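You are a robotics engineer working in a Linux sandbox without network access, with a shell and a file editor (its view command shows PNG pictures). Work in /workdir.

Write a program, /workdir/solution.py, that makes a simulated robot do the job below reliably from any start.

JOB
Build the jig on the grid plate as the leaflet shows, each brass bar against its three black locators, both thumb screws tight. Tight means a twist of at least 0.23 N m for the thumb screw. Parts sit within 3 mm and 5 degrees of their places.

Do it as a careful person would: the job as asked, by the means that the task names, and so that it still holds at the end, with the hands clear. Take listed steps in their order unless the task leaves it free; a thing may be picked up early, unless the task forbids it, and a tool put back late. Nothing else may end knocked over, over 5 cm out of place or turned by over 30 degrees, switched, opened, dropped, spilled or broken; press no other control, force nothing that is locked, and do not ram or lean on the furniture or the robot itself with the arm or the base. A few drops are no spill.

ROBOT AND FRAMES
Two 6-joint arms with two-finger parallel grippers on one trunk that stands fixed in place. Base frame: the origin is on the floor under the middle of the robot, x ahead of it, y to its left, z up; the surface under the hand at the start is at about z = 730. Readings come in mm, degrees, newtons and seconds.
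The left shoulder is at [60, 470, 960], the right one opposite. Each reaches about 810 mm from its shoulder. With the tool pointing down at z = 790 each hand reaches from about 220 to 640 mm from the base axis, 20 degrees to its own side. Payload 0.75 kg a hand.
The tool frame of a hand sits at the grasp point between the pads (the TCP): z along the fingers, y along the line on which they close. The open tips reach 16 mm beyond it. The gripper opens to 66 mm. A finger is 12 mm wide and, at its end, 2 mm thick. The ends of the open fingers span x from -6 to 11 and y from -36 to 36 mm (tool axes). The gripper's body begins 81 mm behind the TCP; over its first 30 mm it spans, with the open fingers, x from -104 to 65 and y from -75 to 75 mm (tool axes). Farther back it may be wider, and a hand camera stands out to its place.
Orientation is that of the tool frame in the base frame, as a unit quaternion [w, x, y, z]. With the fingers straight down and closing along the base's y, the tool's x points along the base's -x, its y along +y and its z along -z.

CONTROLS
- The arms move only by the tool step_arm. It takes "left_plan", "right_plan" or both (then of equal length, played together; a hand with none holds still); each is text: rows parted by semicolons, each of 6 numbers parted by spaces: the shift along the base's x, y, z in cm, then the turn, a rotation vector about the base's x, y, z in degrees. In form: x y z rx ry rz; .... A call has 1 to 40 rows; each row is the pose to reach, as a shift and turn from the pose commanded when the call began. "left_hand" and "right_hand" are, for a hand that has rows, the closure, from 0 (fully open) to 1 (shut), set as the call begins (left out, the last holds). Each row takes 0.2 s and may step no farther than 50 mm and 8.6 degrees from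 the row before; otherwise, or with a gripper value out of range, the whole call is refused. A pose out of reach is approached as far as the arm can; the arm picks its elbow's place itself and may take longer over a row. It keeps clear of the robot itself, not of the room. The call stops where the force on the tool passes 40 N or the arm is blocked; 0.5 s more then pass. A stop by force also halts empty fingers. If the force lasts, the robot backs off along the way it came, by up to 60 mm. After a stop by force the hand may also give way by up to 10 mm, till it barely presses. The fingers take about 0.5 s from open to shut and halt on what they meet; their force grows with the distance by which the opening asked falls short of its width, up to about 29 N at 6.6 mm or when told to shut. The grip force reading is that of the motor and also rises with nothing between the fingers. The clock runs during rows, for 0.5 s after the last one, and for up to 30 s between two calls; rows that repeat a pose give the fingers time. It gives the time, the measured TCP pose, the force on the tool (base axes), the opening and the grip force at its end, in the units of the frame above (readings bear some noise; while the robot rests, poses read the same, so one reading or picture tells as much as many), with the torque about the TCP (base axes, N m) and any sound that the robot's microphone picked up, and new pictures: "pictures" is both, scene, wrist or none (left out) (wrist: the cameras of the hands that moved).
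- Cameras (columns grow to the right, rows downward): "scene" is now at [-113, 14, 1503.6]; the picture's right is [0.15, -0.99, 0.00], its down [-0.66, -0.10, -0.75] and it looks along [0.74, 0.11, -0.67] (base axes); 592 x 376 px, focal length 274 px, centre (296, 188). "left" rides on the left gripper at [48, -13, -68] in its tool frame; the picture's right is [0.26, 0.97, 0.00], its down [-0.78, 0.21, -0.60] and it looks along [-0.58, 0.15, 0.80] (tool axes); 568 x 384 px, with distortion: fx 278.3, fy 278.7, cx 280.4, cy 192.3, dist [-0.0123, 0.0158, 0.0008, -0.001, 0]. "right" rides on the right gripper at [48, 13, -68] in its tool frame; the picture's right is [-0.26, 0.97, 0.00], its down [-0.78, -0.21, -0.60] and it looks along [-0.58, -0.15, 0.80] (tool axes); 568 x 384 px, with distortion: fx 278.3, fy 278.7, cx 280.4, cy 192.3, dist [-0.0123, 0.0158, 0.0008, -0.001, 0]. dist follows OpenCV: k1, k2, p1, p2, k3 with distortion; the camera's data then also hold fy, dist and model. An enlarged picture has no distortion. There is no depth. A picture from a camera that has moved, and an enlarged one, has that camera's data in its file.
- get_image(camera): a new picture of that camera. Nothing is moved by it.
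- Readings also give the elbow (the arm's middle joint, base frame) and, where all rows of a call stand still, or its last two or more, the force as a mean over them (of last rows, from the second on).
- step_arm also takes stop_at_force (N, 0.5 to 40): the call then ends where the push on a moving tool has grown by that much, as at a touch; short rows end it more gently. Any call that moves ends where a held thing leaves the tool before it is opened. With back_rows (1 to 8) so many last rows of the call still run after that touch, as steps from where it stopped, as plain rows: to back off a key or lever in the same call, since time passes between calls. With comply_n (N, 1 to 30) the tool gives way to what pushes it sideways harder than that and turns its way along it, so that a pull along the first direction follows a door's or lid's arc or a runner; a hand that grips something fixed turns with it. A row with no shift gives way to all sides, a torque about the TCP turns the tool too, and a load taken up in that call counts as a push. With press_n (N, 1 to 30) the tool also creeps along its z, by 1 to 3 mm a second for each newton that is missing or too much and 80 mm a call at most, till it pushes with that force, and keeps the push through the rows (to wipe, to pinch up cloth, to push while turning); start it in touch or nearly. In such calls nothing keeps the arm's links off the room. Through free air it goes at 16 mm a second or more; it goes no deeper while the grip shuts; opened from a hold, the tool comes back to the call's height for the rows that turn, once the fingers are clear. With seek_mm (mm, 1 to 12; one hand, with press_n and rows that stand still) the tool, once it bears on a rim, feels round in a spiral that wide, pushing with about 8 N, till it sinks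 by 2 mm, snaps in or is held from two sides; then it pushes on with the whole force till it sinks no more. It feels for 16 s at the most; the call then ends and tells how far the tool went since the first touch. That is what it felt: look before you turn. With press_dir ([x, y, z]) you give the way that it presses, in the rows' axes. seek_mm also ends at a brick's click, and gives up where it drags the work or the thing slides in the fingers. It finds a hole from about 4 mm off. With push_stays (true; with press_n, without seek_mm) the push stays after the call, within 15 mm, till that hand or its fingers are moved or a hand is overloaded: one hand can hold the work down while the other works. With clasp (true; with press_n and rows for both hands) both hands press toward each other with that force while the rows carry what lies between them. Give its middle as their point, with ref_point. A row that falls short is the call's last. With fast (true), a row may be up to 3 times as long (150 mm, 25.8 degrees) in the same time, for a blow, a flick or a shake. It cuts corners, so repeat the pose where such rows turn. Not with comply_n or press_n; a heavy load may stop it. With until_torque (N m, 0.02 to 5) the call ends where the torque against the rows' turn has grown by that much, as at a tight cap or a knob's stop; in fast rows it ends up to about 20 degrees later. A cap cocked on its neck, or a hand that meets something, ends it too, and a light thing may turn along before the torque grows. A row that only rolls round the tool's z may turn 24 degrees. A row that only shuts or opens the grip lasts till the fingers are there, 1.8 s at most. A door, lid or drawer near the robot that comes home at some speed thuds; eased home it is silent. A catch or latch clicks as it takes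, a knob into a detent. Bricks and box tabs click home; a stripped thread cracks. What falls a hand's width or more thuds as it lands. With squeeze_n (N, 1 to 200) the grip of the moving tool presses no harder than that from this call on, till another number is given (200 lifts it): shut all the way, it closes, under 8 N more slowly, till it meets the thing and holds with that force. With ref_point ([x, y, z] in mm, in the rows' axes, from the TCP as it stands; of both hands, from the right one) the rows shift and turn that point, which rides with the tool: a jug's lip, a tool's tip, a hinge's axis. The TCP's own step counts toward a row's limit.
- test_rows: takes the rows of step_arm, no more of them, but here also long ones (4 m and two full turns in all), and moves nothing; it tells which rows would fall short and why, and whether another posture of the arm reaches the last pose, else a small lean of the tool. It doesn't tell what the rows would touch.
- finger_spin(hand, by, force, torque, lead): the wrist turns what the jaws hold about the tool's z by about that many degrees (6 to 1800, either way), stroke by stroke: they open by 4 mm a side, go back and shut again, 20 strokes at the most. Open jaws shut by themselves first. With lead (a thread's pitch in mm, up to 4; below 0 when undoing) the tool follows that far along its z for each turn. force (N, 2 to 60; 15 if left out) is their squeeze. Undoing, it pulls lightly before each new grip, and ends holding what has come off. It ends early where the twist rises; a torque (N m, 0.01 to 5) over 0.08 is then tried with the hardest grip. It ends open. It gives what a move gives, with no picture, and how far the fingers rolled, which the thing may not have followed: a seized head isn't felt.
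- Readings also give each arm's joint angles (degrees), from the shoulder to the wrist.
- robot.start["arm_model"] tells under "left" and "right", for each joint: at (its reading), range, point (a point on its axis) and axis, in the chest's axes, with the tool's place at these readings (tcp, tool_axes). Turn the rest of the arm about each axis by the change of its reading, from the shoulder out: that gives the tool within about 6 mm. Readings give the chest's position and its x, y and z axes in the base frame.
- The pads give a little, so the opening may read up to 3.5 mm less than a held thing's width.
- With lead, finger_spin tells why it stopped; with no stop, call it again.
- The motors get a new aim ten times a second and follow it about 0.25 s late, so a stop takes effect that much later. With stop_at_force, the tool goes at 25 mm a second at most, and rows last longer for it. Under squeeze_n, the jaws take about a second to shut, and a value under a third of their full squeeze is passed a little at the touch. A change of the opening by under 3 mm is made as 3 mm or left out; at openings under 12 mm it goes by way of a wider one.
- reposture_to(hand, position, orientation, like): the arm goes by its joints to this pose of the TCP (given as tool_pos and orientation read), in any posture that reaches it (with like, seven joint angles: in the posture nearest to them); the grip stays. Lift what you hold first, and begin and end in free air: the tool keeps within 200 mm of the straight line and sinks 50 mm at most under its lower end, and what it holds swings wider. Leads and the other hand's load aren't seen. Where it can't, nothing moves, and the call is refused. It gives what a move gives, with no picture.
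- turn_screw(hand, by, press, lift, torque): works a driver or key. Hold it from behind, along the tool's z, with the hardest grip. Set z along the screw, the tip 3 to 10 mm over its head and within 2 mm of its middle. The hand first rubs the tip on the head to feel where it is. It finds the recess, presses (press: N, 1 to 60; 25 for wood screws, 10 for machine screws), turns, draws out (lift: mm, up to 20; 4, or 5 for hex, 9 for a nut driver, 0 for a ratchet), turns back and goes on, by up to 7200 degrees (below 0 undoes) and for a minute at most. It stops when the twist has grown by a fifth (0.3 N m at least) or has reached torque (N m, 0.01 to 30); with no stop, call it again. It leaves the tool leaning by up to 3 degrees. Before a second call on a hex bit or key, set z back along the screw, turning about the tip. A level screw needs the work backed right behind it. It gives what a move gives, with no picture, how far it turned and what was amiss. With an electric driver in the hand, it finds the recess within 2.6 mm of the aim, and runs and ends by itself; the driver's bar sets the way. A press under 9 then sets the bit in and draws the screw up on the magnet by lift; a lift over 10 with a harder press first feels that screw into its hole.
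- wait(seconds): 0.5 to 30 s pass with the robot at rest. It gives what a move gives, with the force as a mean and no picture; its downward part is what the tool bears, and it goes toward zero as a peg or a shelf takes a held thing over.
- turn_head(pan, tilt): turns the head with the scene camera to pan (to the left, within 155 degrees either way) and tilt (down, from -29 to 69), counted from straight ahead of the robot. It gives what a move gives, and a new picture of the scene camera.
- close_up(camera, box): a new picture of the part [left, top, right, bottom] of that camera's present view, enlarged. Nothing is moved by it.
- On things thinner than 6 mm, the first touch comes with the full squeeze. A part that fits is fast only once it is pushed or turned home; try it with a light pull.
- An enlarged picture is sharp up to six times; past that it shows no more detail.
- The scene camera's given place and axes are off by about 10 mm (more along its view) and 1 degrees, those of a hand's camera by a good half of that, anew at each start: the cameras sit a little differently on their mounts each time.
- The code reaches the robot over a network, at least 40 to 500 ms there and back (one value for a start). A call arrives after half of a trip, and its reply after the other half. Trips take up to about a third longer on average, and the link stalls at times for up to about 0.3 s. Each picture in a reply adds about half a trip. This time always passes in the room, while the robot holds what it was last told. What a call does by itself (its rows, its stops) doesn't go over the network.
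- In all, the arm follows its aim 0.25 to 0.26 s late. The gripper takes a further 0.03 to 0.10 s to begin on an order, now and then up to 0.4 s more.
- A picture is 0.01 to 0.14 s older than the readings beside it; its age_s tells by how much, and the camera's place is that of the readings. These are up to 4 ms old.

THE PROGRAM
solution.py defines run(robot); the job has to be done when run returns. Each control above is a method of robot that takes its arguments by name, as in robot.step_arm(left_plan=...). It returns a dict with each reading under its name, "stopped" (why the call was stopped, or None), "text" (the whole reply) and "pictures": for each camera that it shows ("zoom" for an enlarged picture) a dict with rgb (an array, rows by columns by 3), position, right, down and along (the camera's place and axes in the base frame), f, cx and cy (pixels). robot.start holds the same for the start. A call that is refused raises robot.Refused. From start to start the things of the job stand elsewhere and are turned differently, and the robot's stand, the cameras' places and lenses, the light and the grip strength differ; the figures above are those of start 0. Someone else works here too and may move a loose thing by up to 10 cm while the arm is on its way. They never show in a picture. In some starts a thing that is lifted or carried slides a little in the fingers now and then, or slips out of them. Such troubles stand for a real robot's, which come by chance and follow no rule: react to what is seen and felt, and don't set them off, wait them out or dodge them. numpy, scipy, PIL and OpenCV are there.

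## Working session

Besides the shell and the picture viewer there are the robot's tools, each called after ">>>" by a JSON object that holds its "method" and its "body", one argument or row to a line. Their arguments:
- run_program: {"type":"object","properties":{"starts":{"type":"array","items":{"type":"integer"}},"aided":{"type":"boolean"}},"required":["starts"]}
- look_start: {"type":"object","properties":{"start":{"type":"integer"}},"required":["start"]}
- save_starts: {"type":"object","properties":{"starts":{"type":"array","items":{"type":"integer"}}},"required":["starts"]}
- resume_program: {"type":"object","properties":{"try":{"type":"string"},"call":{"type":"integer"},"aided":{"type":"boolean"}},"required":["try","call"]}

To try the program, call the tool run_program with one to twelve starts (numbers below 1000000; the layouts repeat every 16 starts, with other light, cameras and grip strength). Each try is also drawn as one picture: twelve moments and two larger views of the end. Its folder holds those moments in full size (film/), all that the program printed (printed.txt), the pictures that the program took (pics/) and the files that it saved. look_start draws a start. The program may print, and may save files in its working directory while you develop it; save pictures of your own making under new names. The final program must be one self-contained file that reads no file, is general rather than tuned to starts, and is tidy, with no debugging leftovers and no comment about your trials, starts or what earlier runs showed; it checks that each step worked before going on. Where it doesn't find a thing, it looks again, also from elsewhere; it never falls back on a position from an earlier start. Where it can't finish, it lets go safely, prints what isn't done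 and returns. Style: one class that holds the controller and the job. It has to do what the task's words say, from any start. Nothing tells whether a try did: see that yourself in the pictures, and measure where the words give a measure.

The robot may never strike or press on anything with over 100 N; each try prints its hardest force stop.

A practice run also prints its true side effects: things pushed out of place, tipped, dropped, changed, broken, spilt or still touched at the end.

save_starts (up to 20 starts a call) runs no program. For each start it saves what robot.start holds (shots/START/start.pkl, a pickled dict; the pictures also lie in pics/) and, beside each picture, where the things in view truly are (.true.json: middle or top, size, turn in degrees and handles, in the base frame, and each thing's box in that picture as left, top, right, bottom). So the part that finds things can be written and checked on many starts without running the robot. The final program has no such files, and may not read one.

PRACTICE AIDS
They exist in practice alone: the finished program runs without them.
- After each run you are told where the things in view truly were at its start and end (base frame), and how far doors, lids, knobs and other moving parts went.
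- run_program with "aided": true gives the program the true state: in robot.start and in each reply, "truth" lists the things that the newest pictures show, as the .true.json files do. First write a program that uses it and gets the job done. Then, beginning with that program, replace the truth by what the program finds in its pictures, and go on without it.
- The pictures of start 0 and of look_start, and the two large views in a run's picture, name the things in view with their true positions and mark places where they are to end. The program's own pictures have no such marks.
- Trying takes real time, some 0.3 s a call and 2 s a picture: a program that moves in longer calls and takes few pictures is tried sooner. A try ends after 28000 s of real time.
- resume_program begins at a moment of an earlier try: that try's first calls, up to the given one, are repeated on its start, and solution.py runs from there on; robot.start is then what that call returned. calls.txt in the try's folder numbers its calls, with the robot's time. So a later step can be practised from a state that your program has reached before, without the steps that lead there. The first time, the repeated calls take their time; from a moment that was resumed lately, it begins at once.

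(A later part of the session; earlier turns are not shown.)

View /workdir/runs/003_start0/film.png

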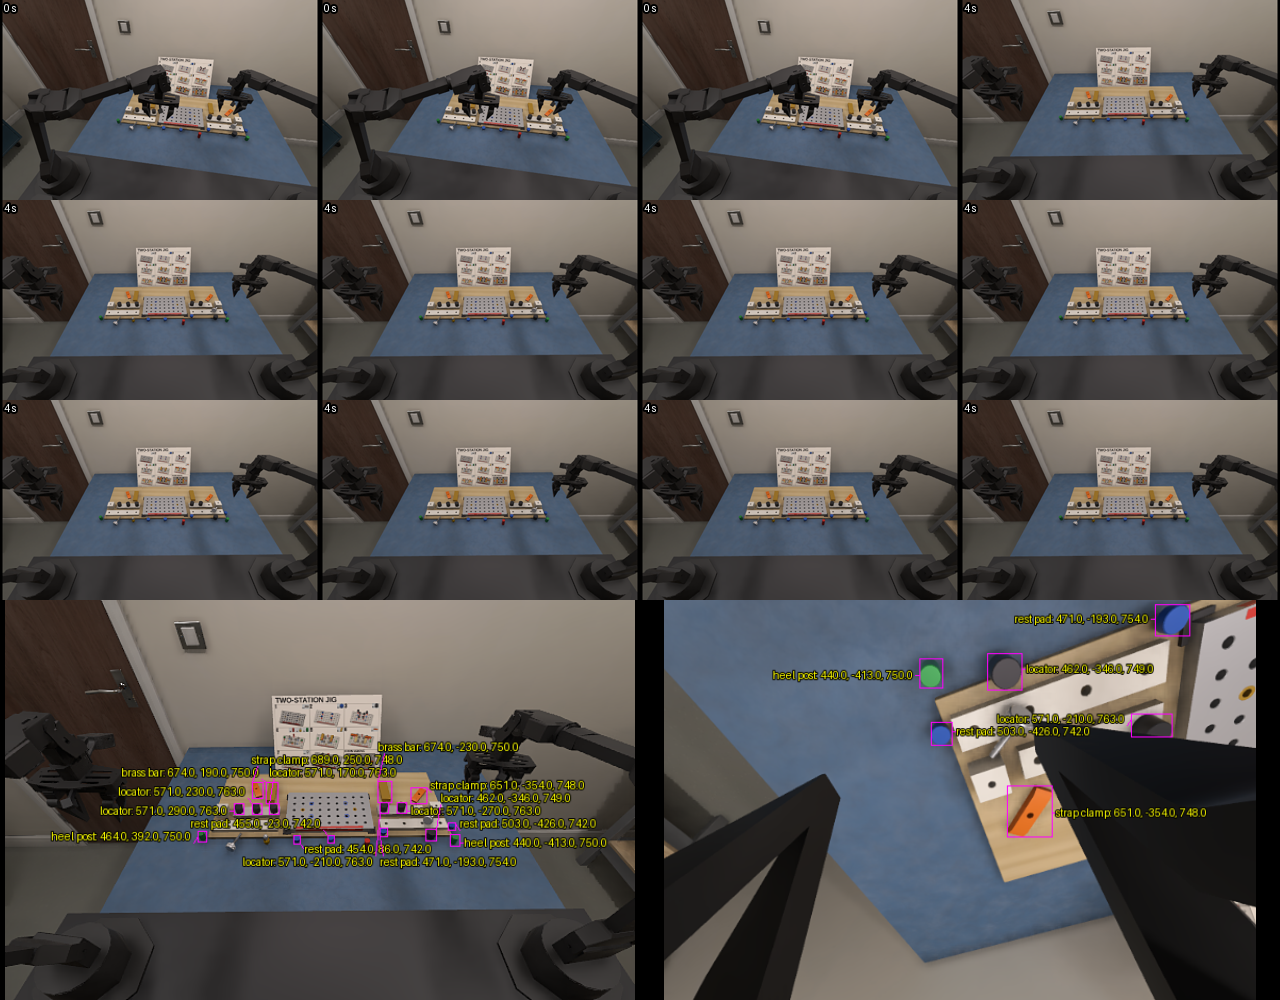

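View /workdir/runs/003_start0/pics/003_zoom.png

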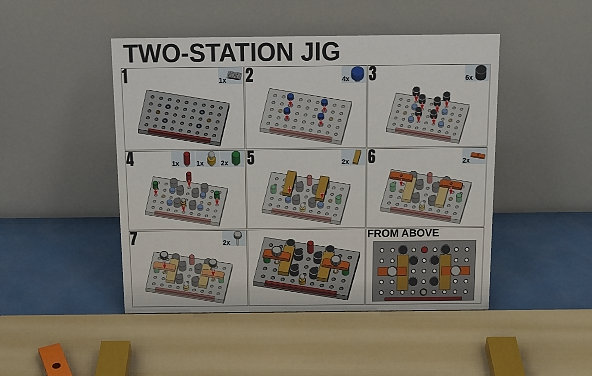

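View /workdir/runs/003_start0/pics/004_zoom.png

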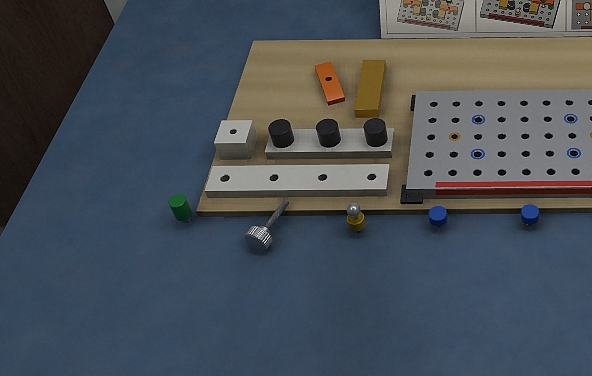

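View /workdir/runs/003_start0/pics/005_zoom.png

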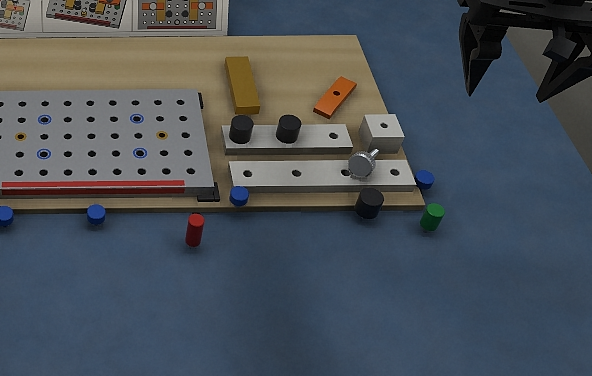

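View /workdir/runs/003_start0/pics/006_zoom.png

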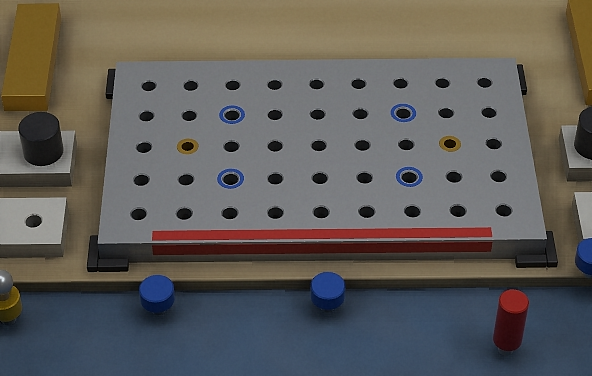

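```bash
cd /workdir; cat > solution.py <<'EOF'
import numpy as np
from scipy.spatial.transform import Rotation as Rot
def run(robot):
    s=robot.start
    L=np.array(s['left_tool_pos']); R=np.array(s['right_tool_pos'])
    def plan(d,n): return ';'.join('%.2f %.2f %.2f 0 0 0'%tuple(d*(i+1)/n/10) for i in range(n))
    r = robot.step_arm(left_plan=plan(np.array([300,480,1050])-L,12), right_plan=plan(np.array([300,-480,1050])-R,12))
    r = robot.turn_head(pan=0, tilt=40)
    robot.close_up(camera='scene', box=[230,100,370,200])
    robot.close_up(camera='scene', box=[150,170,300,280])
    robot.close_up(camera='scene', box=[300,170,450,280])
    # tool tilted so the camera looks to the leaflet
    R0=Rot.from_quat([0,1,0,0])
    Rt=Rot.from_euler('y',-35,degrees=True)*R0
    q=Rt.as_quat(); q=[q[3],q[0],q[1],q[2]]
    r=robot.reposture_to(hand='right',position=[600,-20,950],orientation=[float(v) for v in q])
    print(r['text'])
    r=robot.get_image(camera='right')
    robot.close_up(camera='right', box=[140,60,440,300])
EOF
```

```text
(no output)
```

>>> {"method": "run_program", "body": {
  "starts": [0]
}}

```text
start 0: the program crashed; ended at 5 s after 6 calls; force stops 0; side effects: none; picture: runs/004_start0/film.png
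truly, at the start (base frame, mm): rest pad middle [455.0, -23.0, 742.0], turned -11.0 degrees; rest pad middle [454.0, 86.0, 742.0], turned -10.0 degrees; locator middle [571.0, 170.0, 763.0], turned -90.0 degrees; locator middle [571.0, 230.0, 763.0], turned -90.0 degrees; locator middle [571.0, 290.0, 763.0], turned -90.0 degrees; heel post middle [464.0, 392.0, 750.0], turned -38.0 degrees; brass bar middle [674.0, 190.0, 750.0], turned -90.0 degrees; strap clamp middle [689.0, 250.0, 748.0], turned 22.0 degrees; rest pad middle [503.0, -426.0, 742.0], turned -165.0 degrees; rest pad middle [471.0, -193.0, 754.0], turned -78.0 degrees; locator middle [571.0, -210.0, 763.0], turned -90.0 degrees; locator middle [571.0, -270.0, 763.0], turned -90.0 degrees; locator middle [462.0, -346.0, 749.0], turned -46.0 degrees; heel post middle [440.0, -413.0, 750.0], turned -176.0 degrees; brass bar middle [674.0, -230.0, 750.0], turned -90.0 degrees; strap clamp middle [651.0, -354.0, 748.0], turned 140.0 degrees
truly, at the end (base frame, mm): rest pad middle [455.0, -23.0, 742.0], turned -11.0 degrees; rest pad middle [454.0, 86.0, 742.0], turned -10.0 degrees; locator middle [571.0, 170.0, 763.0], turned -90.0 degrees; locator middle [571.0, 230.0, 763.0], turned -90.0 degrees; locator middle [571.0, 290.0, 763.0], turned -90.0 degrees; heel post middle [464.0, 392.0, 750.0], turned -38.0 degrees; brass bar middle [674.0, 190.0, 750.0], turned -90.0 degrees; strap clamp middle [689.0, 250.0, 748.0], turned 22.0 degrees; rest pad middle [503.0, -426.0, 742.0], turned -165.0 degrees; rest pad middle [471.0, -193.0, 754.0], turned -78.0 degrees; locator middle [571.0, -210.0, 763.0], turned -90.0 degrees; locator middle [571.0, -270.0, 763.0], turned -90.0 degrees; locator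 middle [462.0, -346.0, 749.0], turned -46.0 degrees; heel post middle [440.0, -413.0, 750.0], turned -176.0 degrees; brass bar middle [674.0, -230.0, 750.0], turned -90.0 degrees; strap clamp middle [651.0, -354.0, 748.0], turned 140.0 degrees
Traceback (most recent call last):
  File "solution.py", line 16, in run
    r=robot.reposture_to(hand='right',position=[600,-20,950],orientation=[float(v) for v in q])
Refused: it found no way there; nothing moved
```

```bash
cd /workdir; cat > solution.py <<'EOF'
import numpy as np
from scipy.spatial.transform import Rotation as Rot
def run(robot):
    s=robot.start
    L=np.array(s['left_tool_pos']); R=np.array(s['right_tool_pos'])
    def plan(d,n,rv=np.zeros(3)): return ';'.join('%.2f %.2f %.2f %.2f %.2f %.2f'%(tuple(d*(i+1)/n/10)+tuple(rv*(i+1)/n)) for i in range(n))
    r = robot.step_arm(left_plan=plan(np.array([300,480,1050])-L,12), right_plan=plan(np.array([300,-480,1050])-R,12))
    r = robot.turn_head(pan=0, tilt=40)
    robot.close_up(camera='scene', box=[230,100,370,200])
    robot.close_up(camera='scene', box=[150,170,300,280])
    robot.close_up(camera='scene', box=[300,170,450,280])
    r=robot.step_arm(right_plan=plan(np.array([280,420,-120]),20,np.array([0,-30,0])),pictures='wrist')
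    print(r['text'])
    robot.close_up(camera='right', box=[140,60,440,300])
    robot.close_up(camera='right', box=[140,0,440,200])
EOF
```

```text
(no output)
```

>>> {"method": "run_program", "body": {
  "starts": [0],
  "aided": true
}}

```text
start 0: the program ran to its end; ended at 10 s after 8 calls; force stops 0; side effects: none; picture: runs/005_start0/film.png
truly, at the start (base frame, mm): rest pad middle [455.0, -23.0, 742.0], turned -11.0 degrees; rest pad middle [454.0, 86.0, 742.0], turned -10.0 degrees; locator middle [571.0, 170.0, 763.0], turned -90.0 degrees; locator middle [571.0, 230.0, 763.0], turned -90.0 degrees; locator middle [571.0, 290.0, 763.0], turned -90.0 degrees; heel post middle [464.0, 392.0, 750.0], turned -38.0 degrees; brass bar middle [674.0, 190.0, 750.0], turned -90.0 degrees; strap clamp middle [689.0, 250.0, 748.0], turned 22.0 degrees; rest pad middle [503.0, -426.0, 742.0], turned -165.0 degrees; rest pad middle [471.0, -193.0, 754.0], turned -78.0 degrees; locator middle [571.0, -210.0, 763.0], turned -90.0 degrees; locator middle [571.0, -270.0, 763.0], turned -90.0 degrees; locator middle [462.0, -346.0, 749.0], turned -46.0 degrees; heel post middle [440.0, -413.0, 750.0], turned -176.0 degrees; brass bar middle [674.0, -230.0, 750.0], turned -90.0 degrees; strap clamp middle [651.0, -354.0, 748.0], turned 140.0 degrees
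truly, at the end (base frame, mm): rest pad middle [455.0, -23.0, 742.0], turned -11.0 degrees; rest pad middle [454.0, 86.0, 742.0], turned -10.0 degrees; locator middle [571.0, 170.0, 763.0], turned -90.0 degrees; locator middle [571.0, 230.0, 763.0], turned -90.0 degrees; locator middle [571.0, 290.0, 763.0], turned -90.0 degrees; heel post middle [464.0, 392.0, 750.0], turned -38.0 degrees; brass bar middle [674.0, 190.0, 750.0], turned -90.0 degrees; strap clamp middle [689.0, 250.0, 748.0], turned 22.0 degrees; rest pad middle [471.0, -193.0, 754.0], turned -78.0 degrees; locator middle [571.0, -210.0, 763.0], turned -90.0 degrees; locator middle [571.0, -270.0, 763.0], turned -90.0 degrees; locator middle [462.0, -346.0, 749.0], turned -46.0 degrees; heel post middle [440.0, -413.0, 750.0], turned -176.0 degrees; brass bar middle [674.0, -230.0, 750.0], turned -90.0 degrees; strap clamp middle [651.0, -354.0, 748.0], turned 140.0 degrees; datum ball middle [447.0, 182.0, 754.0], turned -177.0 degrees
clock: 9.4
left_tool_pos: [299.8, 480.8, 1053.9]
left_orientation: [-0.008, 0.003, 1.0, -0.002]
left_contact_force: [4.3, -1.0, 2.0]
left_ft_torque: [0.05, 0.09, 0.08]
left_gripper_width: 65.9
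left_gripper_force: 0.1
left_joint angles: [-2.7, -21.9, 0.0, 113.2, 0.2, 89.6, -3.1]
left_elbow: [3.0, 467.0, 1260.7]
right_tool_pos: [579.1, -64.7, 916.8]
right_orientation: [0.243, -0.002, 0.97, -0.015]
right_contact_force: [0.0, -0.3, 0.7]
right_ft_torque: [-0.01, 0.18, 0.02]
right_gripper_width: 65.9
right_gripper_force: 0.0
right_joint angles: [44.0, 64.5, 0.0, 14.5, -20.5, 81.7, 43.2]
right_elbow: [272.8, -264.1, 1035.1]
right joints allow a turn about the tool's z of: [0.0, 0.0]
chest position: [0.2, -0.2, 959.9]
chest axes: [[1.0, 0.0, 0.0], [0.0, 1.0, 0.0], [0.0, 0.0, 1.0]]
head pan, tilt: [0.0, 40.0]
```

```bash
cd /workdir; ls runs/005_start0/pics
```

```text
000_left.json
000_left.png
000_right.json
000_right.png
000_scene.json
000_scene.png
002_scene.json
002_scene.png
003_zoom.json
003_zoom.png
004_zoom.json
004_zoom.png
005_zoom.json
005_zoom.png
006_right.json
006_right.png
008_zoom.json
008_zoom.png
009_zoom.json
009_zoom.png
```

View /workdir/runs/005_start0/pics/006_right.png

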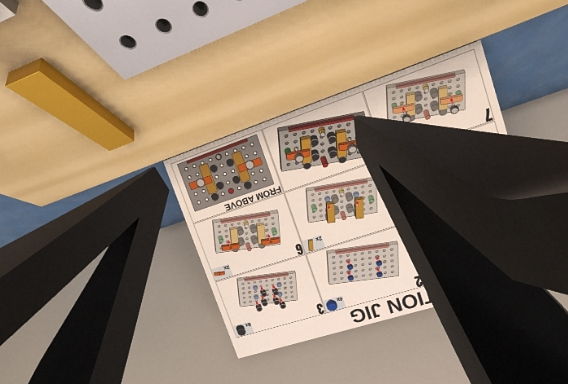

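View /workdir/runs/005_start0/pics/007_zoom.png

```text
The path /workdir/runs/005_start0/pics/007_zoom.png does not exist. Please provide a valid path.
```

```bash
cd /workdir; cat > solution.py <<'EOF'
import numpy as np, cv2
def run(robot):
    for i,b in enumerate([[170,130,290,220],[270,100,390,190],[370,55,490,140],[200,195,300,265],[295,165,395,240],[220,255,320,340],[310,230,420,315]]):
        r=robot.close_up(camera='right', box=b)
        cv2.imwrite(f'leaf{i}.png', r['pictures']['zoom']['rgb'][::-1,::-1,::-1])
    for i,b in enumerate([[255,118,345,178]]):
        r=robot.close_up(camera='scene', box=b)
EOF
```

```text
(no output)
```

>>> {"method": "resume_program", "body": {
  "try": "runs/005_start0",
  "call": 6,
  "aided": true
}}

```text
start 0: the program ran to its end; ended at 11 s after 8 calls; force stops 0; side effects: none; picture: runs/006_start0/film.png
truly, at the start (base frame, mm): rest pad middle [455.0, -23.0, 742.0], turned -11.0 degrees; rest pad middle [454.0, 86.0, 742.0], turned -10.0 degrees; locator middle [571.0, 170.0, 763.0], turned -90.0 degrees; locator middle [571.0, 230.0, 763.0], turned -90.0 degrees; locator middle [571.0, 290.0, 763.0], turned -90.0 degrees; heel post middle [464.0, 392.0, 750.0], turned -38.0 degrees; brass bar middle [674.0, 190.0, 750.0], turned -90.0 degrees; strap clamp middle [689.0, 250.0, 748.0], turned 22.0 degrees; rest pad middle [503.0, -426.0, 742.0], turned -165.0 degrees; rest pad middle [471.0, -193.0, 754.0], turned -78.0 degrees; locator middle [571.0, -210.0, 763.0], turned -90.0 degrees; locator middle [571.0, -270.0, 763.0], turned -90.0 degrees; locator middle [462.0, -346.0, 749.0], turned -46.0 degrees; heel post middle [440.0, -413.0, 750.0], turned -176.0 degrees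; brass bar middle [674.0, -230.0, 750.0], turned -90.0 degrees; strap clamp middle [651.0, -354.0, 748.0], turned 140.0 degrees
truly, at the end (base frame, mm): rest pad middle [455.0, -23.0, 742.0], turned -11.0 degrees; rest pad middle [454.0, 86.0, 742.0], turned -10.0 degrees; locator middle [571.0, 170.0, 763.0], turned -90.0 degrees; locator middle [571.0, 230.0, 763.0], turned -90.0 degrees; locator middle [571.0, 290.0, 763.0], turned -90.0 degrees; heel post middle [464.0, 392.0, 750.0], turned -38.0 degrees; brass bar middle [674.0, 190.0, 750.0], turned -90.0 degrees; strap clamp middle [689.0, 250.0, 748.0], turned 22.0 degrees; rest pad middle [471.0, -193.0, 754.0], turned -78.0 degrees; locator middle [571.0, -210.0, 763.0], turned -90.0 degrees; locator middle [571.0, -270.0, 763.0], turned -90.0 degrees; locator middle [462.0, -346.0, 749.0], turned -46.0 degrees; heel post middle [440.0, -413.0, 750.0], turned -176.0 degrees; brass bar middle [674.0, -230.0, 750.0], turned -90.0 degrees; strap clamp middle [651.0, -354.0, 748.0], turned 140.0 degrees; datum ball middle [447.0, 182.0, 754.0], turned -177.0 degrees
```

```bash
cd /workdir; ls runs/006_start0 . ; python3 -c "
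import cv2,numpy as np,glob
d='runs/006_start0/'
im=[cv2.imread(d+f'leaf{i}.png') for i in range(6)]
cv2.imwrite('pics/leaf.png',np.vstack([np.hstack(im[0:2]),np.hstack(im[2:4]),np.hstack(im[4:6])]))
"
```

```text
.:
pics
runs
shots
solution.py
start0

runs/006_start0:
calls.txt
film
film.png
leaf0.png
leaf1.png
leaf2.png
leaf3.png
leaf4.png
leaf5.png
leaf6.png
pics
printed.txt
solution.py
```

View /workdir/pics/leaf.png

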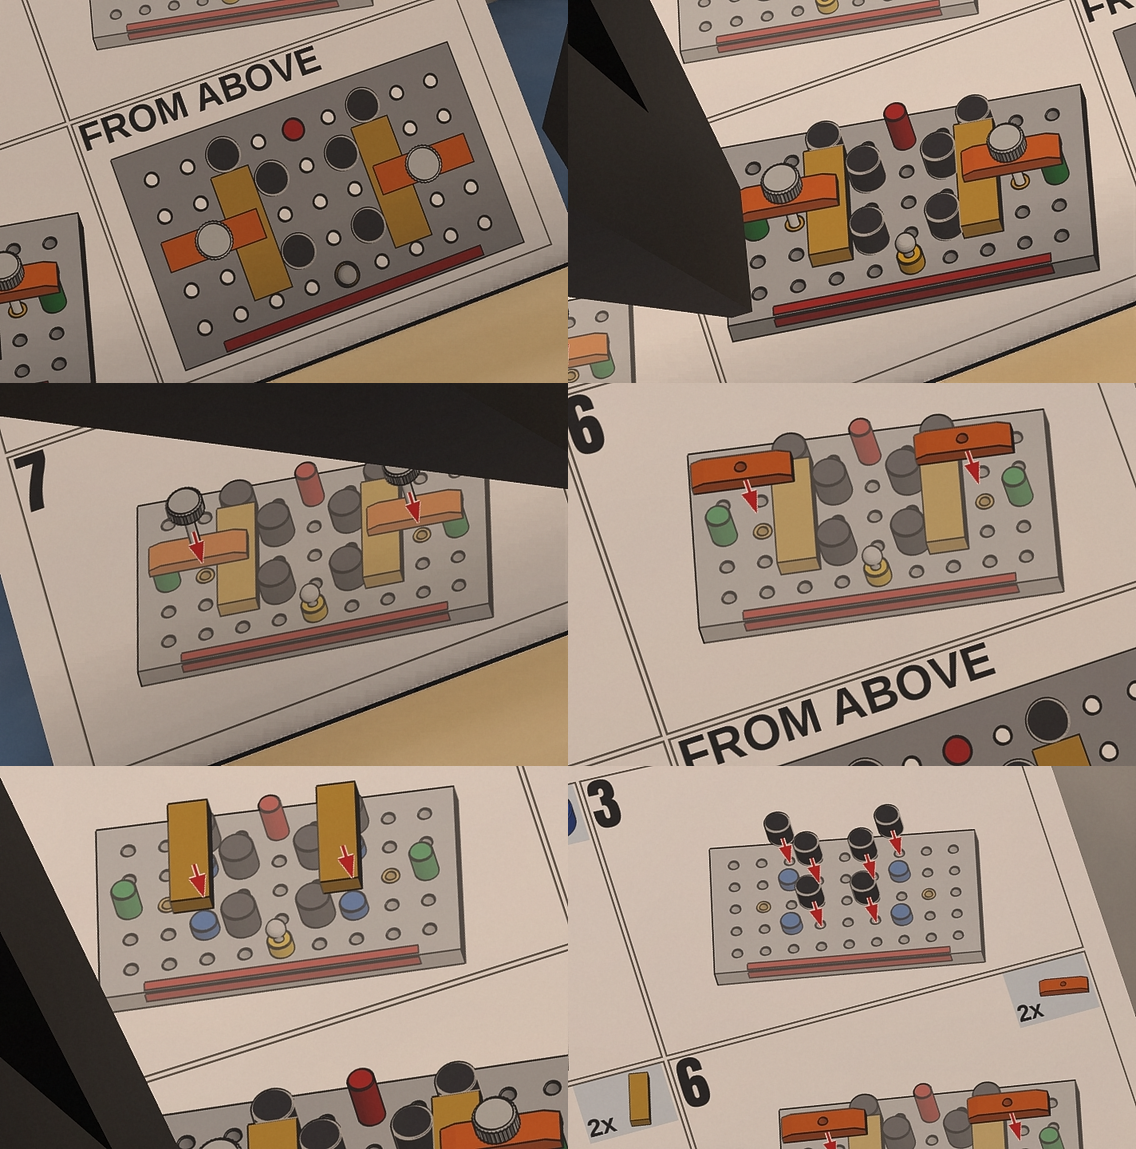

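```bash
cd /workdir; cat > solution.py <<'EOF'
import numpy as np, pickle
def run(robot):
    s=robot.start
    L=np.array(s['left_tool_pos']); R=np.array(s['right_tool_pos'])
    def plan(d,n,rv=np.zeros(3)): return ';'.join('%.2f %.2f %.2f %.2f %.2f %.2f'%(tuple(d*(i+1)/n/10)+tuple(rv*(i+1)/n)) for i in range(n))
    r = robot.step_arm(left_plan=plan(np.array([250,560,1050])-L,14), right_plan=plan(np.array([250,-560,1050])-R,14))
    r = robot.turn_head(pan=0, tilt=48)
    out=[r]
    out.append(robot.close_up(camera='scene', box=[230,65,370,160]))
    out.append(robot.close_up(camera='scene', box=[140,140,300,248]))
    out.append(robot.close_up(camera='scene', box=[290,140,450,248]))
    pickle.dump(out,open('out.pkl','wb'))
EOF
```

```text
(no output)
```

>>> {"method": "run_program", "body": {
  "starts": [0,1,2,3,4,5,6,7],
  "aided": true
}}

```text
start 0: the program ran to its end; ended at 5 s after 5 calls; force stops 0; side effects: none; picture: runs/007_start0/film.png
truly, at the start (base frame, mm): rest pad middle [455.0, -23.0, 742.0], turned -11.0 degrees; rest pad middle [454.0, 86.0, 742.0], turned -10.0 degrees; locator middle [571.0, 170.0, 763.0], turned -90.0 degrees; locator middle [571.0, 230.0, 763.0], turned -90.0 degrees; locator middle [571.0, 290.0, 763.0], turned -90.0 degrees; heel post middle [464.0, 392.0, 750.0], turned -38.0 degrees; brass bar middle [674.0, 190.0, 750.0], turned -90.0 degrees; strap clamp middle [689.0, 250.0, 748.0], turned 22.0 degrees; rest pad middle [503.0, -426.0, 742.0], turned -165.0 degrees; rest pad middle [471.0, -193.0, 754.0], turned -78.0 degrees; locator middle [571.0, -210.0, 763.0], turned -90.0 degrees; locator middle [571.0, -270.0, 763.0], turned -90.0 degrees; locator middle [462.0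, -346.0, 749.0], turned -46.0 degrees; heel post middle [440.0, -413.0, 750.0], turned -176.0 degrees; brass bar middle [674.0, -230.0, 750.0], turned -90.0 degrees; strap clamp middle [651.0, -354.0, 748.0], turned 140.0 degrees
truly, at the end (base frame, mm): rest pad middle [455.0, -23.0, 742.0], turned -11.0 degrees; rest pad middle [454.0, 86.0, 742.0], turned -10.0 degrees; locator middle [571.0, 170.0, 763.0], turned -90.0 degrees; locator middle [571.0, 230.0, 763.0], turned -90.0 degrees; locator middle [571.0, 290.0, 763.0], turned -90.0 degrees; heel post middle [464.0, 392.0, 750.0], turned -38.0 degrees; brass bar middle [674.0, 190.0, 750.0], turned -90.0 degrees; strap clamp middle [689.0, 250.0, 748.0], turned 22.0 degrees; rest pad middle [503.0, -426.0, 742.0], turned -165.0 degrees; rest pad middle [471.0, -193.0, 754.0], turned -78.0 degrees; locator middle [571.0, -210.0, 763.0], turned -90.0 degrees; locator middle [571.0, -270.0, 763.0], turned -90.0 degrees; locator middle [462.0, -346.0, 749.0], turned -46.0 degrees; heel post middle [440.0, -413.0, 750.0], turned -176.0 degrees; brass bar middle [674.0, -230.0, 750.0], turned -90.0 degrees; strap clamp middle [651.0, -354.0, 748.0], turned 140.0 degrees

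start 1: the program ran to its end; ended at 5 s after 5 calls; force stops 0; side effects: none; picture: runs/007_start1/film.png
truly, at the start (base frame, mm): rest pad middle [370.0, 129.0, 742.0], turned -98.0 degrees; rest pad middle [411.0, 235.0, 742.0], turned 76.0 degrees; locator middle [492.0, 169.0, 761.0], turned 92.0 degrees; locator middle [345.0, 196.0, 749.0], turned -7.0 degrees; locator middle [521.0, 290.0, 763.0], turned -90.0 degrees; heel post middle [383.0, 283.0, 750.0], turned 10.0 degrees; brass bar middle [624.0, 190.0, 750.0], turned -90.0 degrees; strap clamp middle [640.0, 360.0, 748.0], turned -26.0 degrees; rest pad middle [395.0, 49.0, 742.0], turned 19.0 degrees; rest pad middle [391.0, -256.0, 742.0], turned -175.0 degrees; locator middle [521.0, -210.0, 763.0], turned -90.0 degrees; locator middle [410.0, -290.0, 746.0], turned 91.0 degrees; locator middle [521.0, -330.0, 763.0], turned -90.0 degrees; heel post middle [421.0, -195.0, 762.0], turned 61.0 degrees; brass bar middle [624.0, -230.0, 750.0], turned -90.0 degrees; strap clamp middle [645.0, -311.0, 748.0], turned -44.0 degrees
truly, at the end (base frame, mm): rest pad middle [370.0, 129.0, 742.0], turned -98.0 degrees; rest pad middle [411.0, 235.0, 742.0], turned 76.0 degrees; locator middle [492.0, 169.0, 761.0], turned 92.0 degrees; locator middle [345.0, 196.0, 749.0], turned -7.0 degrees; locator middle [521.0, 290.0, 763.0], turned -90.0 degrees; heel post middle [383.0, 283.0, 750.0], turned 10.0 degrees; brass bar middle [624.0, 190.0, 750.0], turned -90.0 degrees; strap clamp middle [640.0, 360.0, 748.0], turned -26.0 degrees; rest pad middle [395.0, 49.0, 742.0], turned 19.0 degrees; rest pad middle [391.0, -256.0, 742.0], turned -175.0 degrees; locator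 middle [521.0, -210.0, 763.0], turned -90.0 degrees; locator middle [410.0, -290.0, 746.0], turned 91.0 degrees; locator middle [521.0, -330.0, 763.0], turned -90.0 degrees; heel post middle [421.0, -195.0, 762.0], turned 61.0 degrees; brass bar middle [624.0, -230.0, 750.0], turned -90.0 degrees; strap clamp middle [645.0, -311.0, 748.0], turned -44.0 degrees

start 2: the program ran to its end; ended at 5 s after 5 calls; force stops 0; side effects: none; picture: runs/007_start2/film.png
truly, at the start (base frame, mm): rest pad middle [396.0, 361.0, 742.0], turned 73.0 degrees; rest pad middle [391.0, 245.0, 742.0], turned -28.0 degrees; locator middle [521.0, 170.0, 763.0], turned -90.0 degrees; locator middle [488.0, 221.0, 761.0], turned 142.0 degrees; locator middle [521.0, 290.0, 763.0], turned -90.0 degrees; heel post middle [408.0, 224.0, 744.0], turned 96.0 degrees; brass bar middle [651.0, 147.0, 750.0], turned 14.0 degrees; strap clamp middle [687.0, 336.0, 748.0], turned -137.0 degrees; rest pad middle [365.0, -117.0, 742.0], turned 87.0 degrees; rest pad middle [370.0, -78.0, 742.0], turned 94.0 degrees; locator middle [401.0, -239.0, 749.0], turned 16.0 degrees; locator middle [521.0, -270.0, 763.0], turned -90.0 degrees; locator middle [374.0, -354.0, 744.0], turned -90.0 degrees; heel post middle [387.0, -179.0, 750.0], turned -148.0 degrees; brass bar middle [607.0, -239.0, 750.0], turned -136.0 degrees; strap clamp middle [589.0, -396.0, 748.0], turned 59.0 degrees
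truly, at the end (base frame, mm): rest pad middle [396.0, 361.0, 742.0], turned 73.0 degrees; rest pad middle [391.0, 245.0, 742.0], turned -28.0 degrees; locator middle [521.0, 170.0, 763.0], turned -90.0 degrees; locator middle [488.0, 221.0, 761.0], turned 142.0 degrees; locator middle [521.0, 290.0, 763.0], turned -90.0 degrees; heel post middle [408.0, 224.0, 744.0], turned 96.0 degrees; brass bar middle [651.0, 147.0, 750.0], turned 14.0 degrees; strap clamp middle [687.0, 336.0, 748.0], turned -137.0 degrees; rest pad middle [365.0, -117.0, 742.0], turned 87.0 degrees; rest pad middle [370.0, -78.0, 742.0], turned 94.0 degrees; locator middle [401.0, -239.0, 749.0], turned 16.0 degrees; locator middle [521.0, -270.0, 763.0], turned -90.0 degrees; locator middle [374.0, -354.0, 744.0], turned -90.0 degrees; heel post middle [387.0, -179.0, 750.0], turned -148.0 degrees; brass bar middle [607.0, -239.0, 750.0], turned -136.0 degrees; strap clamp middle [589.0, -396.0, 748.0], turned 59.0 degrees

start 3: the program ran to its end; ended at 6 s after 5 calls; force stops 0; side effects: none; picture: runs/007_start3/film.png
truly, at the start (base frame, mm): rest pad middle [360.0, 44.0, 742.0], turned -10.0 degrees; rest pad middle [395.0, 197.0, 742.0], turned 92.0 degrees; locator middle [521.0, 170.0, 763.0], turned -90.0 degrees; locator middle [403.0, 253.0, 749.0], turned 9.0 degrees; locator middle [488.0, 311.0, 761.0], turned 167.0 degrees; heel post middle [400.0, 144.0, 750.0], turned -30.0 degrees; brass bar middle [624.0, 190.0, 750.0], turned -90.0 degrees; strap clamp middle [633.0, 300.0, 748.0], turned -129.0 degrees; rest pad middle [428.0, -359.0, 754.0], turned -71.0 degrees; rest pad middle [408.0, -82.0, 742.0], turned 80.0 degrees; locator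 middle [375.0, -223.0, 744.0], turned -99.0 degrees; locator middle [521.0, -270.0, 763.0], turned -90.0 degrees; locator middle [521.0, -330.0, 763.0], turned -90.0 degrees; heel post middle [388.0, -385.0, 750.0], turned 30.0 degrees; brass bar middle [624.0, -230.0, 750.0], turned -90.0 degrees; strap clamp middle [677.0, -304.0, 748.0], turned 66.0 degrees
truly, at the end (base frame, mm): rest pad middle [360.0, 44.0, 742.0], turned -10.0 degrees; rest pad middle [395.0, 197.0, 742.0], turned 92.0 degrees; locator middle [521.0, 170.0, 763.0], turned -90.0 degrees; locator middle [403.0, 253.0, 749.0], turned 9.0 degrees; locator middle [488.0, 311.0, 761.0], turned 167.0 degrees; heel post middle [400.0, 144.0, 750.0], turned -30.0 degrees; brass bar middle [624.0, 190.0, 750.0], turned -90.0 degrees; strap clamp middle [633.0, 300.0, 748.0], turned -129.0 degrees; rest pad middle [428.0, -359.0, 754.0], turned -71.0 degrees; rest pad middle [408.0, -82.0, 742.0], turned 80.0 degrees; locator middle [375.0, -223.0, 744.0], turned -99.0 degrees; locator middle [521.0, -270.0, 763.0], turned -90.0 degrees; locator middle [521.0, -330.0, 763.0], turned -90.0 degrees; heel post middle [388.0, -385.0, 750.0], turned 30.0 degrees; brass bar middle [624.0, -230.0, 750.0], turned -90.0 degrees; strap clamp middle [677.0, -304.0, 748.0], turned 66.0 degrees

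start 4: the program ran to its end; ended at 5 s after 5 calls; force stops 0; side effects: none; picture: runs/007_start4/film.png
truly, at the start (base frame, mm): rest pad middle [412.0, 223.0, 742.0], turned -60.0 degrees; rest pad middle [403.0, 353.0, 742.0], turned -98.0 degrees; locator middle [413.0, 162.0, 749.0], turned 120.0 degrees; locator middle [488.0, 223.0, 761.0], turned -62.0 degrees; locator middle [414.0, 307.0, 749.0], turned 28.0 degrees; heel post middle [367.0, 120.0, 750.0], turned 125.0 degrees; brass bar middle [624.0, 190.0, 750.0], turned -90.0 degrees; strap clamp middle [648.0, 392.0, 741.0], turned 0.0 degrees; rest pad middle [365.0, -66.0, 742.0], turned -170.0 degrees; rest pad middle [396.0, -312.0, 742.0], turned -143.0 degrees; locator middle [425.0, -201.0, 761.0], turned -40.0 degrees; locator middle [521.0, -270.0, 763.0], turned -90.0 degrees; locator middle [492.0, -345.0, 761.0], turned 9.0 degrees; heel post middle [388.0, -362.0, 750.0], turned 25.0 degrees; brass bar middle [624.0, -230.0, 750.0], turned -90.0 degrees; strap clamp middle [634.0, -341.0, 748.0], turned 50.0 degrees
truly, at the end (base frame, mm): rest pad middle [412.0, 223.0, 742.0], turned -60.0 degrees; rest pad middle [403.0, 353.0, 742.0], turned -98.0 degrees; locator middle [413.0, 162.0, 749.0], turned 120.0 degrees; locator middle [488.0, 223.0, 761.0], turned -62.0 degrees; locator middle [414.0, 307.0, 749.0], turned 28.0 degrees; heel post middle [367.0, 120.0, 750.0], turned 125.0 degrees; brass bar middle [624.0, 190.0, 750.0], turned -90.0 degrees; strap clamp middle [648.0, 392.0, 741.0], turned 0.0 degrees; rest pad middle [365.0, -66.0, 742.0], turned -170.0 degrees; rest pad middle [396.0, -312.0, 742.0], turned -143.0 degrees;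 locator middle [425.0, -201.0, 761.0], turned -40.0 degrees; locator middle [521.0, -270.0, 763.0], turned -90.0 degrees; locator middle [492.0, -345.0, 761.0], turned 9.0 degrees; heel post middle [388.0, -362.0, 750.0], turned 25.0 degrees; brass bar middle [624.0, -230.0, 750.0], turned -90.0 degrees; strap clamp middle [634.0, -341.0, 748.0], turned 50.0 degrees

start 5: the program ran to its end; ended at 5 s after 5 calls; force stops 0; side effects: none; picture: runs/007_start5/film.png
truly, at the start (base frame, mm): rest pad middle [459.0, 170.0, 756.0], turned -90.0 degrees; rest pad middle [384.0, 54.0, 742.0], turned 177.0 degrees; locator middle [521.0, 170.0, 763.0], turned -90.0 degrees; locator middle [489.0, 230.0, 763.0], turned 127.0 degrees; locator middle [521.0, 290.0, 763.0], turned -90.0 degrees; heel post middle [394.0, 284.0, 750.0], turned 91.0 degrees; brass bar middle [624.0, 190.0, 750.0], turned -90.0 degrees; strap clamp middle [656.0, 299.0, 748.0], turned -108.0 degrees; rest pad middle [388.0, -373.0, 742.0], turned -60.0 degrees; rest pad middle [479.0, -428.0, 742.0], turned -86.0 degrees; locator middle [521.0, -210.0, 763.0], turned -90.0 degrees; locator middle [403.0, -249.0, 749.0], turned -106.0 degrees; locator middle [521.0, -330.0, 763.0], turned -90.0 degrees; heel post middle [375.0, -184.0, 750.0], turned 169.0 degrees; brass bar middle [624.0, -230.0, 750.0], turned -90.0 degrees; strap clamp middle [681.0, -320.0, 748.0], turned 31.0 degrees
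truly, at the end (base frame, mm): rest pad middle [459.0, 170.0, 756.0], turned -90.0 degrees; rest pad middle [384.0, 54.0, 742.0], turned 177.0 degrees; locator middle [521.0, 170.0, 763.0], turned -90.0 degrees; locator middle [489.0, 230.0, 763.0], turned 127.0 degrees; locator middle [521.0, 290.0, 763.0], turned -90.0 degrees; heel post middle [394.0, 284.0, 750.0], turned 91.0 degrees; brass bar middle [624.0, 190.0, 750.0], turned -90.0 degrees; strap clamp middle [656.0, 299.0, 748.0], turned -108.0 degrees; rest pad middle [388.0, -373.0, 742.0], turned -60.0 degrees; rest pad middle [479.0, -428.0, 742.0], turned -86.0 degrees; locator middle [521.0, -210.0, 763.0], turned -90.0 degrees; locator middle [403.0, -249.0, 749.0], turned -106.0 degrees; locator middle [521.0, -330.0, 763.0], turned -90.0 degrees; heel post middle [375.0, -184.0, 750.0], turned 169.0 degrees; brass bar middle [624.0, -230.0, 750.0], turned -90.0 degrees; strap clamp middle [681.0, -320.0, 748.0], turned 31.0 degrees

start 6: the program ran to its end; ended at 5 s after 5 calls; force stops 0; side effects: none; picture: runs/007_start6/film.png
truly, at the start (base frame, mm): rest pad middle [375.0, -55.0, 742.0], turned -171.0 degrees; rest pad middle [338.0, 312.0, 741.0], turned -107.0 degrees; locator middle [521.0, 170.0, 763.0], turned -90.0 degrees; locator middle [521.0, 230.0, 763.0], turned -90.0 degrees; locator middle [521.0, 290.0, 763.0], turned -90.0 degrees; heel post middle [459.0, 170.0, 764.0], turned -127.0 degrees; brass bar middle [602.0, 189.0, 750.0], turned -124.0 degrees; strap clamp middle [683.0, 267.0, 748.0], turned -96.0 degrees; rest pad middle [393.0, 44.0, 742.0], turned 139.0 degrees; rest pad middle [400.0, -172.0, 742.0], turned -112.0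 degrees; locator middle [521.0, -210.0, 763.0], turned -90.0 degrees; locator middle [521.0, -270.0, 763.0], turned -90.0 degrees; locator middle [376.0, -283.0, 744.0], turned -77.0 degrees; heel post middle [369.0, -343.0, 750.0], turned 82.0 degrees; brass bar middle [624.0, -230.0, 750.0], turned -90.0 degrees; strap clamp middle [609.0, -359.0, 748.0], turned -90.0 degrees
truly, at the end (base frame, mm): rest pad middle [375.0, -55.0, 742.0], turned -171.0 degrees; rest pad middle [338.0, 312.0, 741.0], turned -107.0 degrees; locator middle [521.0, 170.0, 763.0], turned -90.0 degrees; locator middle [521.0, 230.0, 763.0], turned -90.0 degrees; locator middle [521.0, 290.0, 763.0], turned -90.0 degrees; heel post middle [459.0, 170.0, 764.0], turned -127.0 degrees; brass bar middle [602.0, 189.0, 750.0], turned -124.0 degrees; strap clamp middle [683.0, 267.0, 748.0], turned -96.0 degrees; rest pad middle [393.0, 44.0, 742.0], turned 139.0 degrees; rest pad middle [400.0, -172.0, 742.0], turned -112.0 degrees; locator middle [521.0, -210.0, 763.0], turned -90.0 degrees; locator middle [521.0, -270.0, 763.0], turned -90.0 degrees; locator middle [376.0, -283.0, 744.0], turned -77.0 degrees; heel post middle [369.0, -343.0, 750.0], turned 82.0 degrees; brass bar middle [624.0, -230.0, 750.0], turned -90.0 degrees; strap clamp middle [609.0, -359.0, 748.0], turned -90.0 degrees

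start 7: the program ran to its end; ended at 7 s after 5 calls; force stops 0; side effects: none; picture: runs/007_start7/film.png
truly, at the start (base frame, mm): rest pad middle [452.0, 344.0, 742.0], turned 66.0 degrees; rest pad middle [474.0, 441.0, 742.0], turned 144.0 degrees; locator middle [571.0, 220.0, 763.0], turned -90.0 degrees; locator middle [453.0, 274.0, 749.0], turned 32.0 degrees; locator middle [571.0, 340.0, 763.0], turned -90.0 degrees; heel post middle [418.0, 42.0, 750.0], turned -48.0 degrees; brass bar middle [674.0, 240.0, 750.0], turned -90.0 degrees; strap clamp middle [763.0, 309.0, 748.0], turned -17.0 degrees; rest pad middle [418.0, -359.0, 742.0], turned 21.0 degrees; rest pad middle [449.0, -16.0, 742.0], turned 91.0 degrees; locator middle [461.0, -179.0, 749.0], turned 120.0 degrees; locator middle [571.0, -220.0, 763.0], turned -90.0 degrees; locator middle [460.0, -338.0, 746.0], turned -91.0 degrees; heel post middle [530.0, -380.0, 750.0], turned 103.0 degrees; brass bar middle [674.0, -180.0, 750.0], turned -90.0 degrees; strap clamp middle [735.0, -275.0, 748.0], turned 114.0 degrees
truly, at the end (base frame, mm): rest pad middle [452.0, 344.0, 742.0], turned 66.0 degrees; rest pad middle [474.0, 441.0, 742.0], turned 144.0 degrees; locator middle [571.0, 220.0, 763.0], turned -90.0 degrees; locator middle [453.0, 274.0, 749.0], turned 32.0 degrees; locator middle [571.0, 340.0, 763.0], turned -90.0 degrees; heel post middle [418.0, 42.0, 750.0], turned -48.0 degrees; brass bar middle [674.0, 240.0, 750.0], turned -90.0 degrees; strap clamp middle [763.0, 309.0, 748.0], turned -17.0 degrees; rest pad middle [418.0, -359.0, 742.0], turned 21.0 degrees; rest pad middle [449.0, -16.0, 742.0], turned 91.0 degrees; locator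 middle [461.0, -179.0, 749.0], turned 120.0 degrees; locator middle [571.0, -220.0, 763.0], turned -90.0 degrees; locator middle [460.0, -338.0, 746.0], turned -91.0 degrees; heel post middle [530.0, -380.0, 750.0], turned 103.0 degrees; brass bar middle [674.0, -180.0, 750.0], turned -90.0 degrees; strap clamp middle [735.0, -275.0, 748.0], turned 114.0 degrees
```

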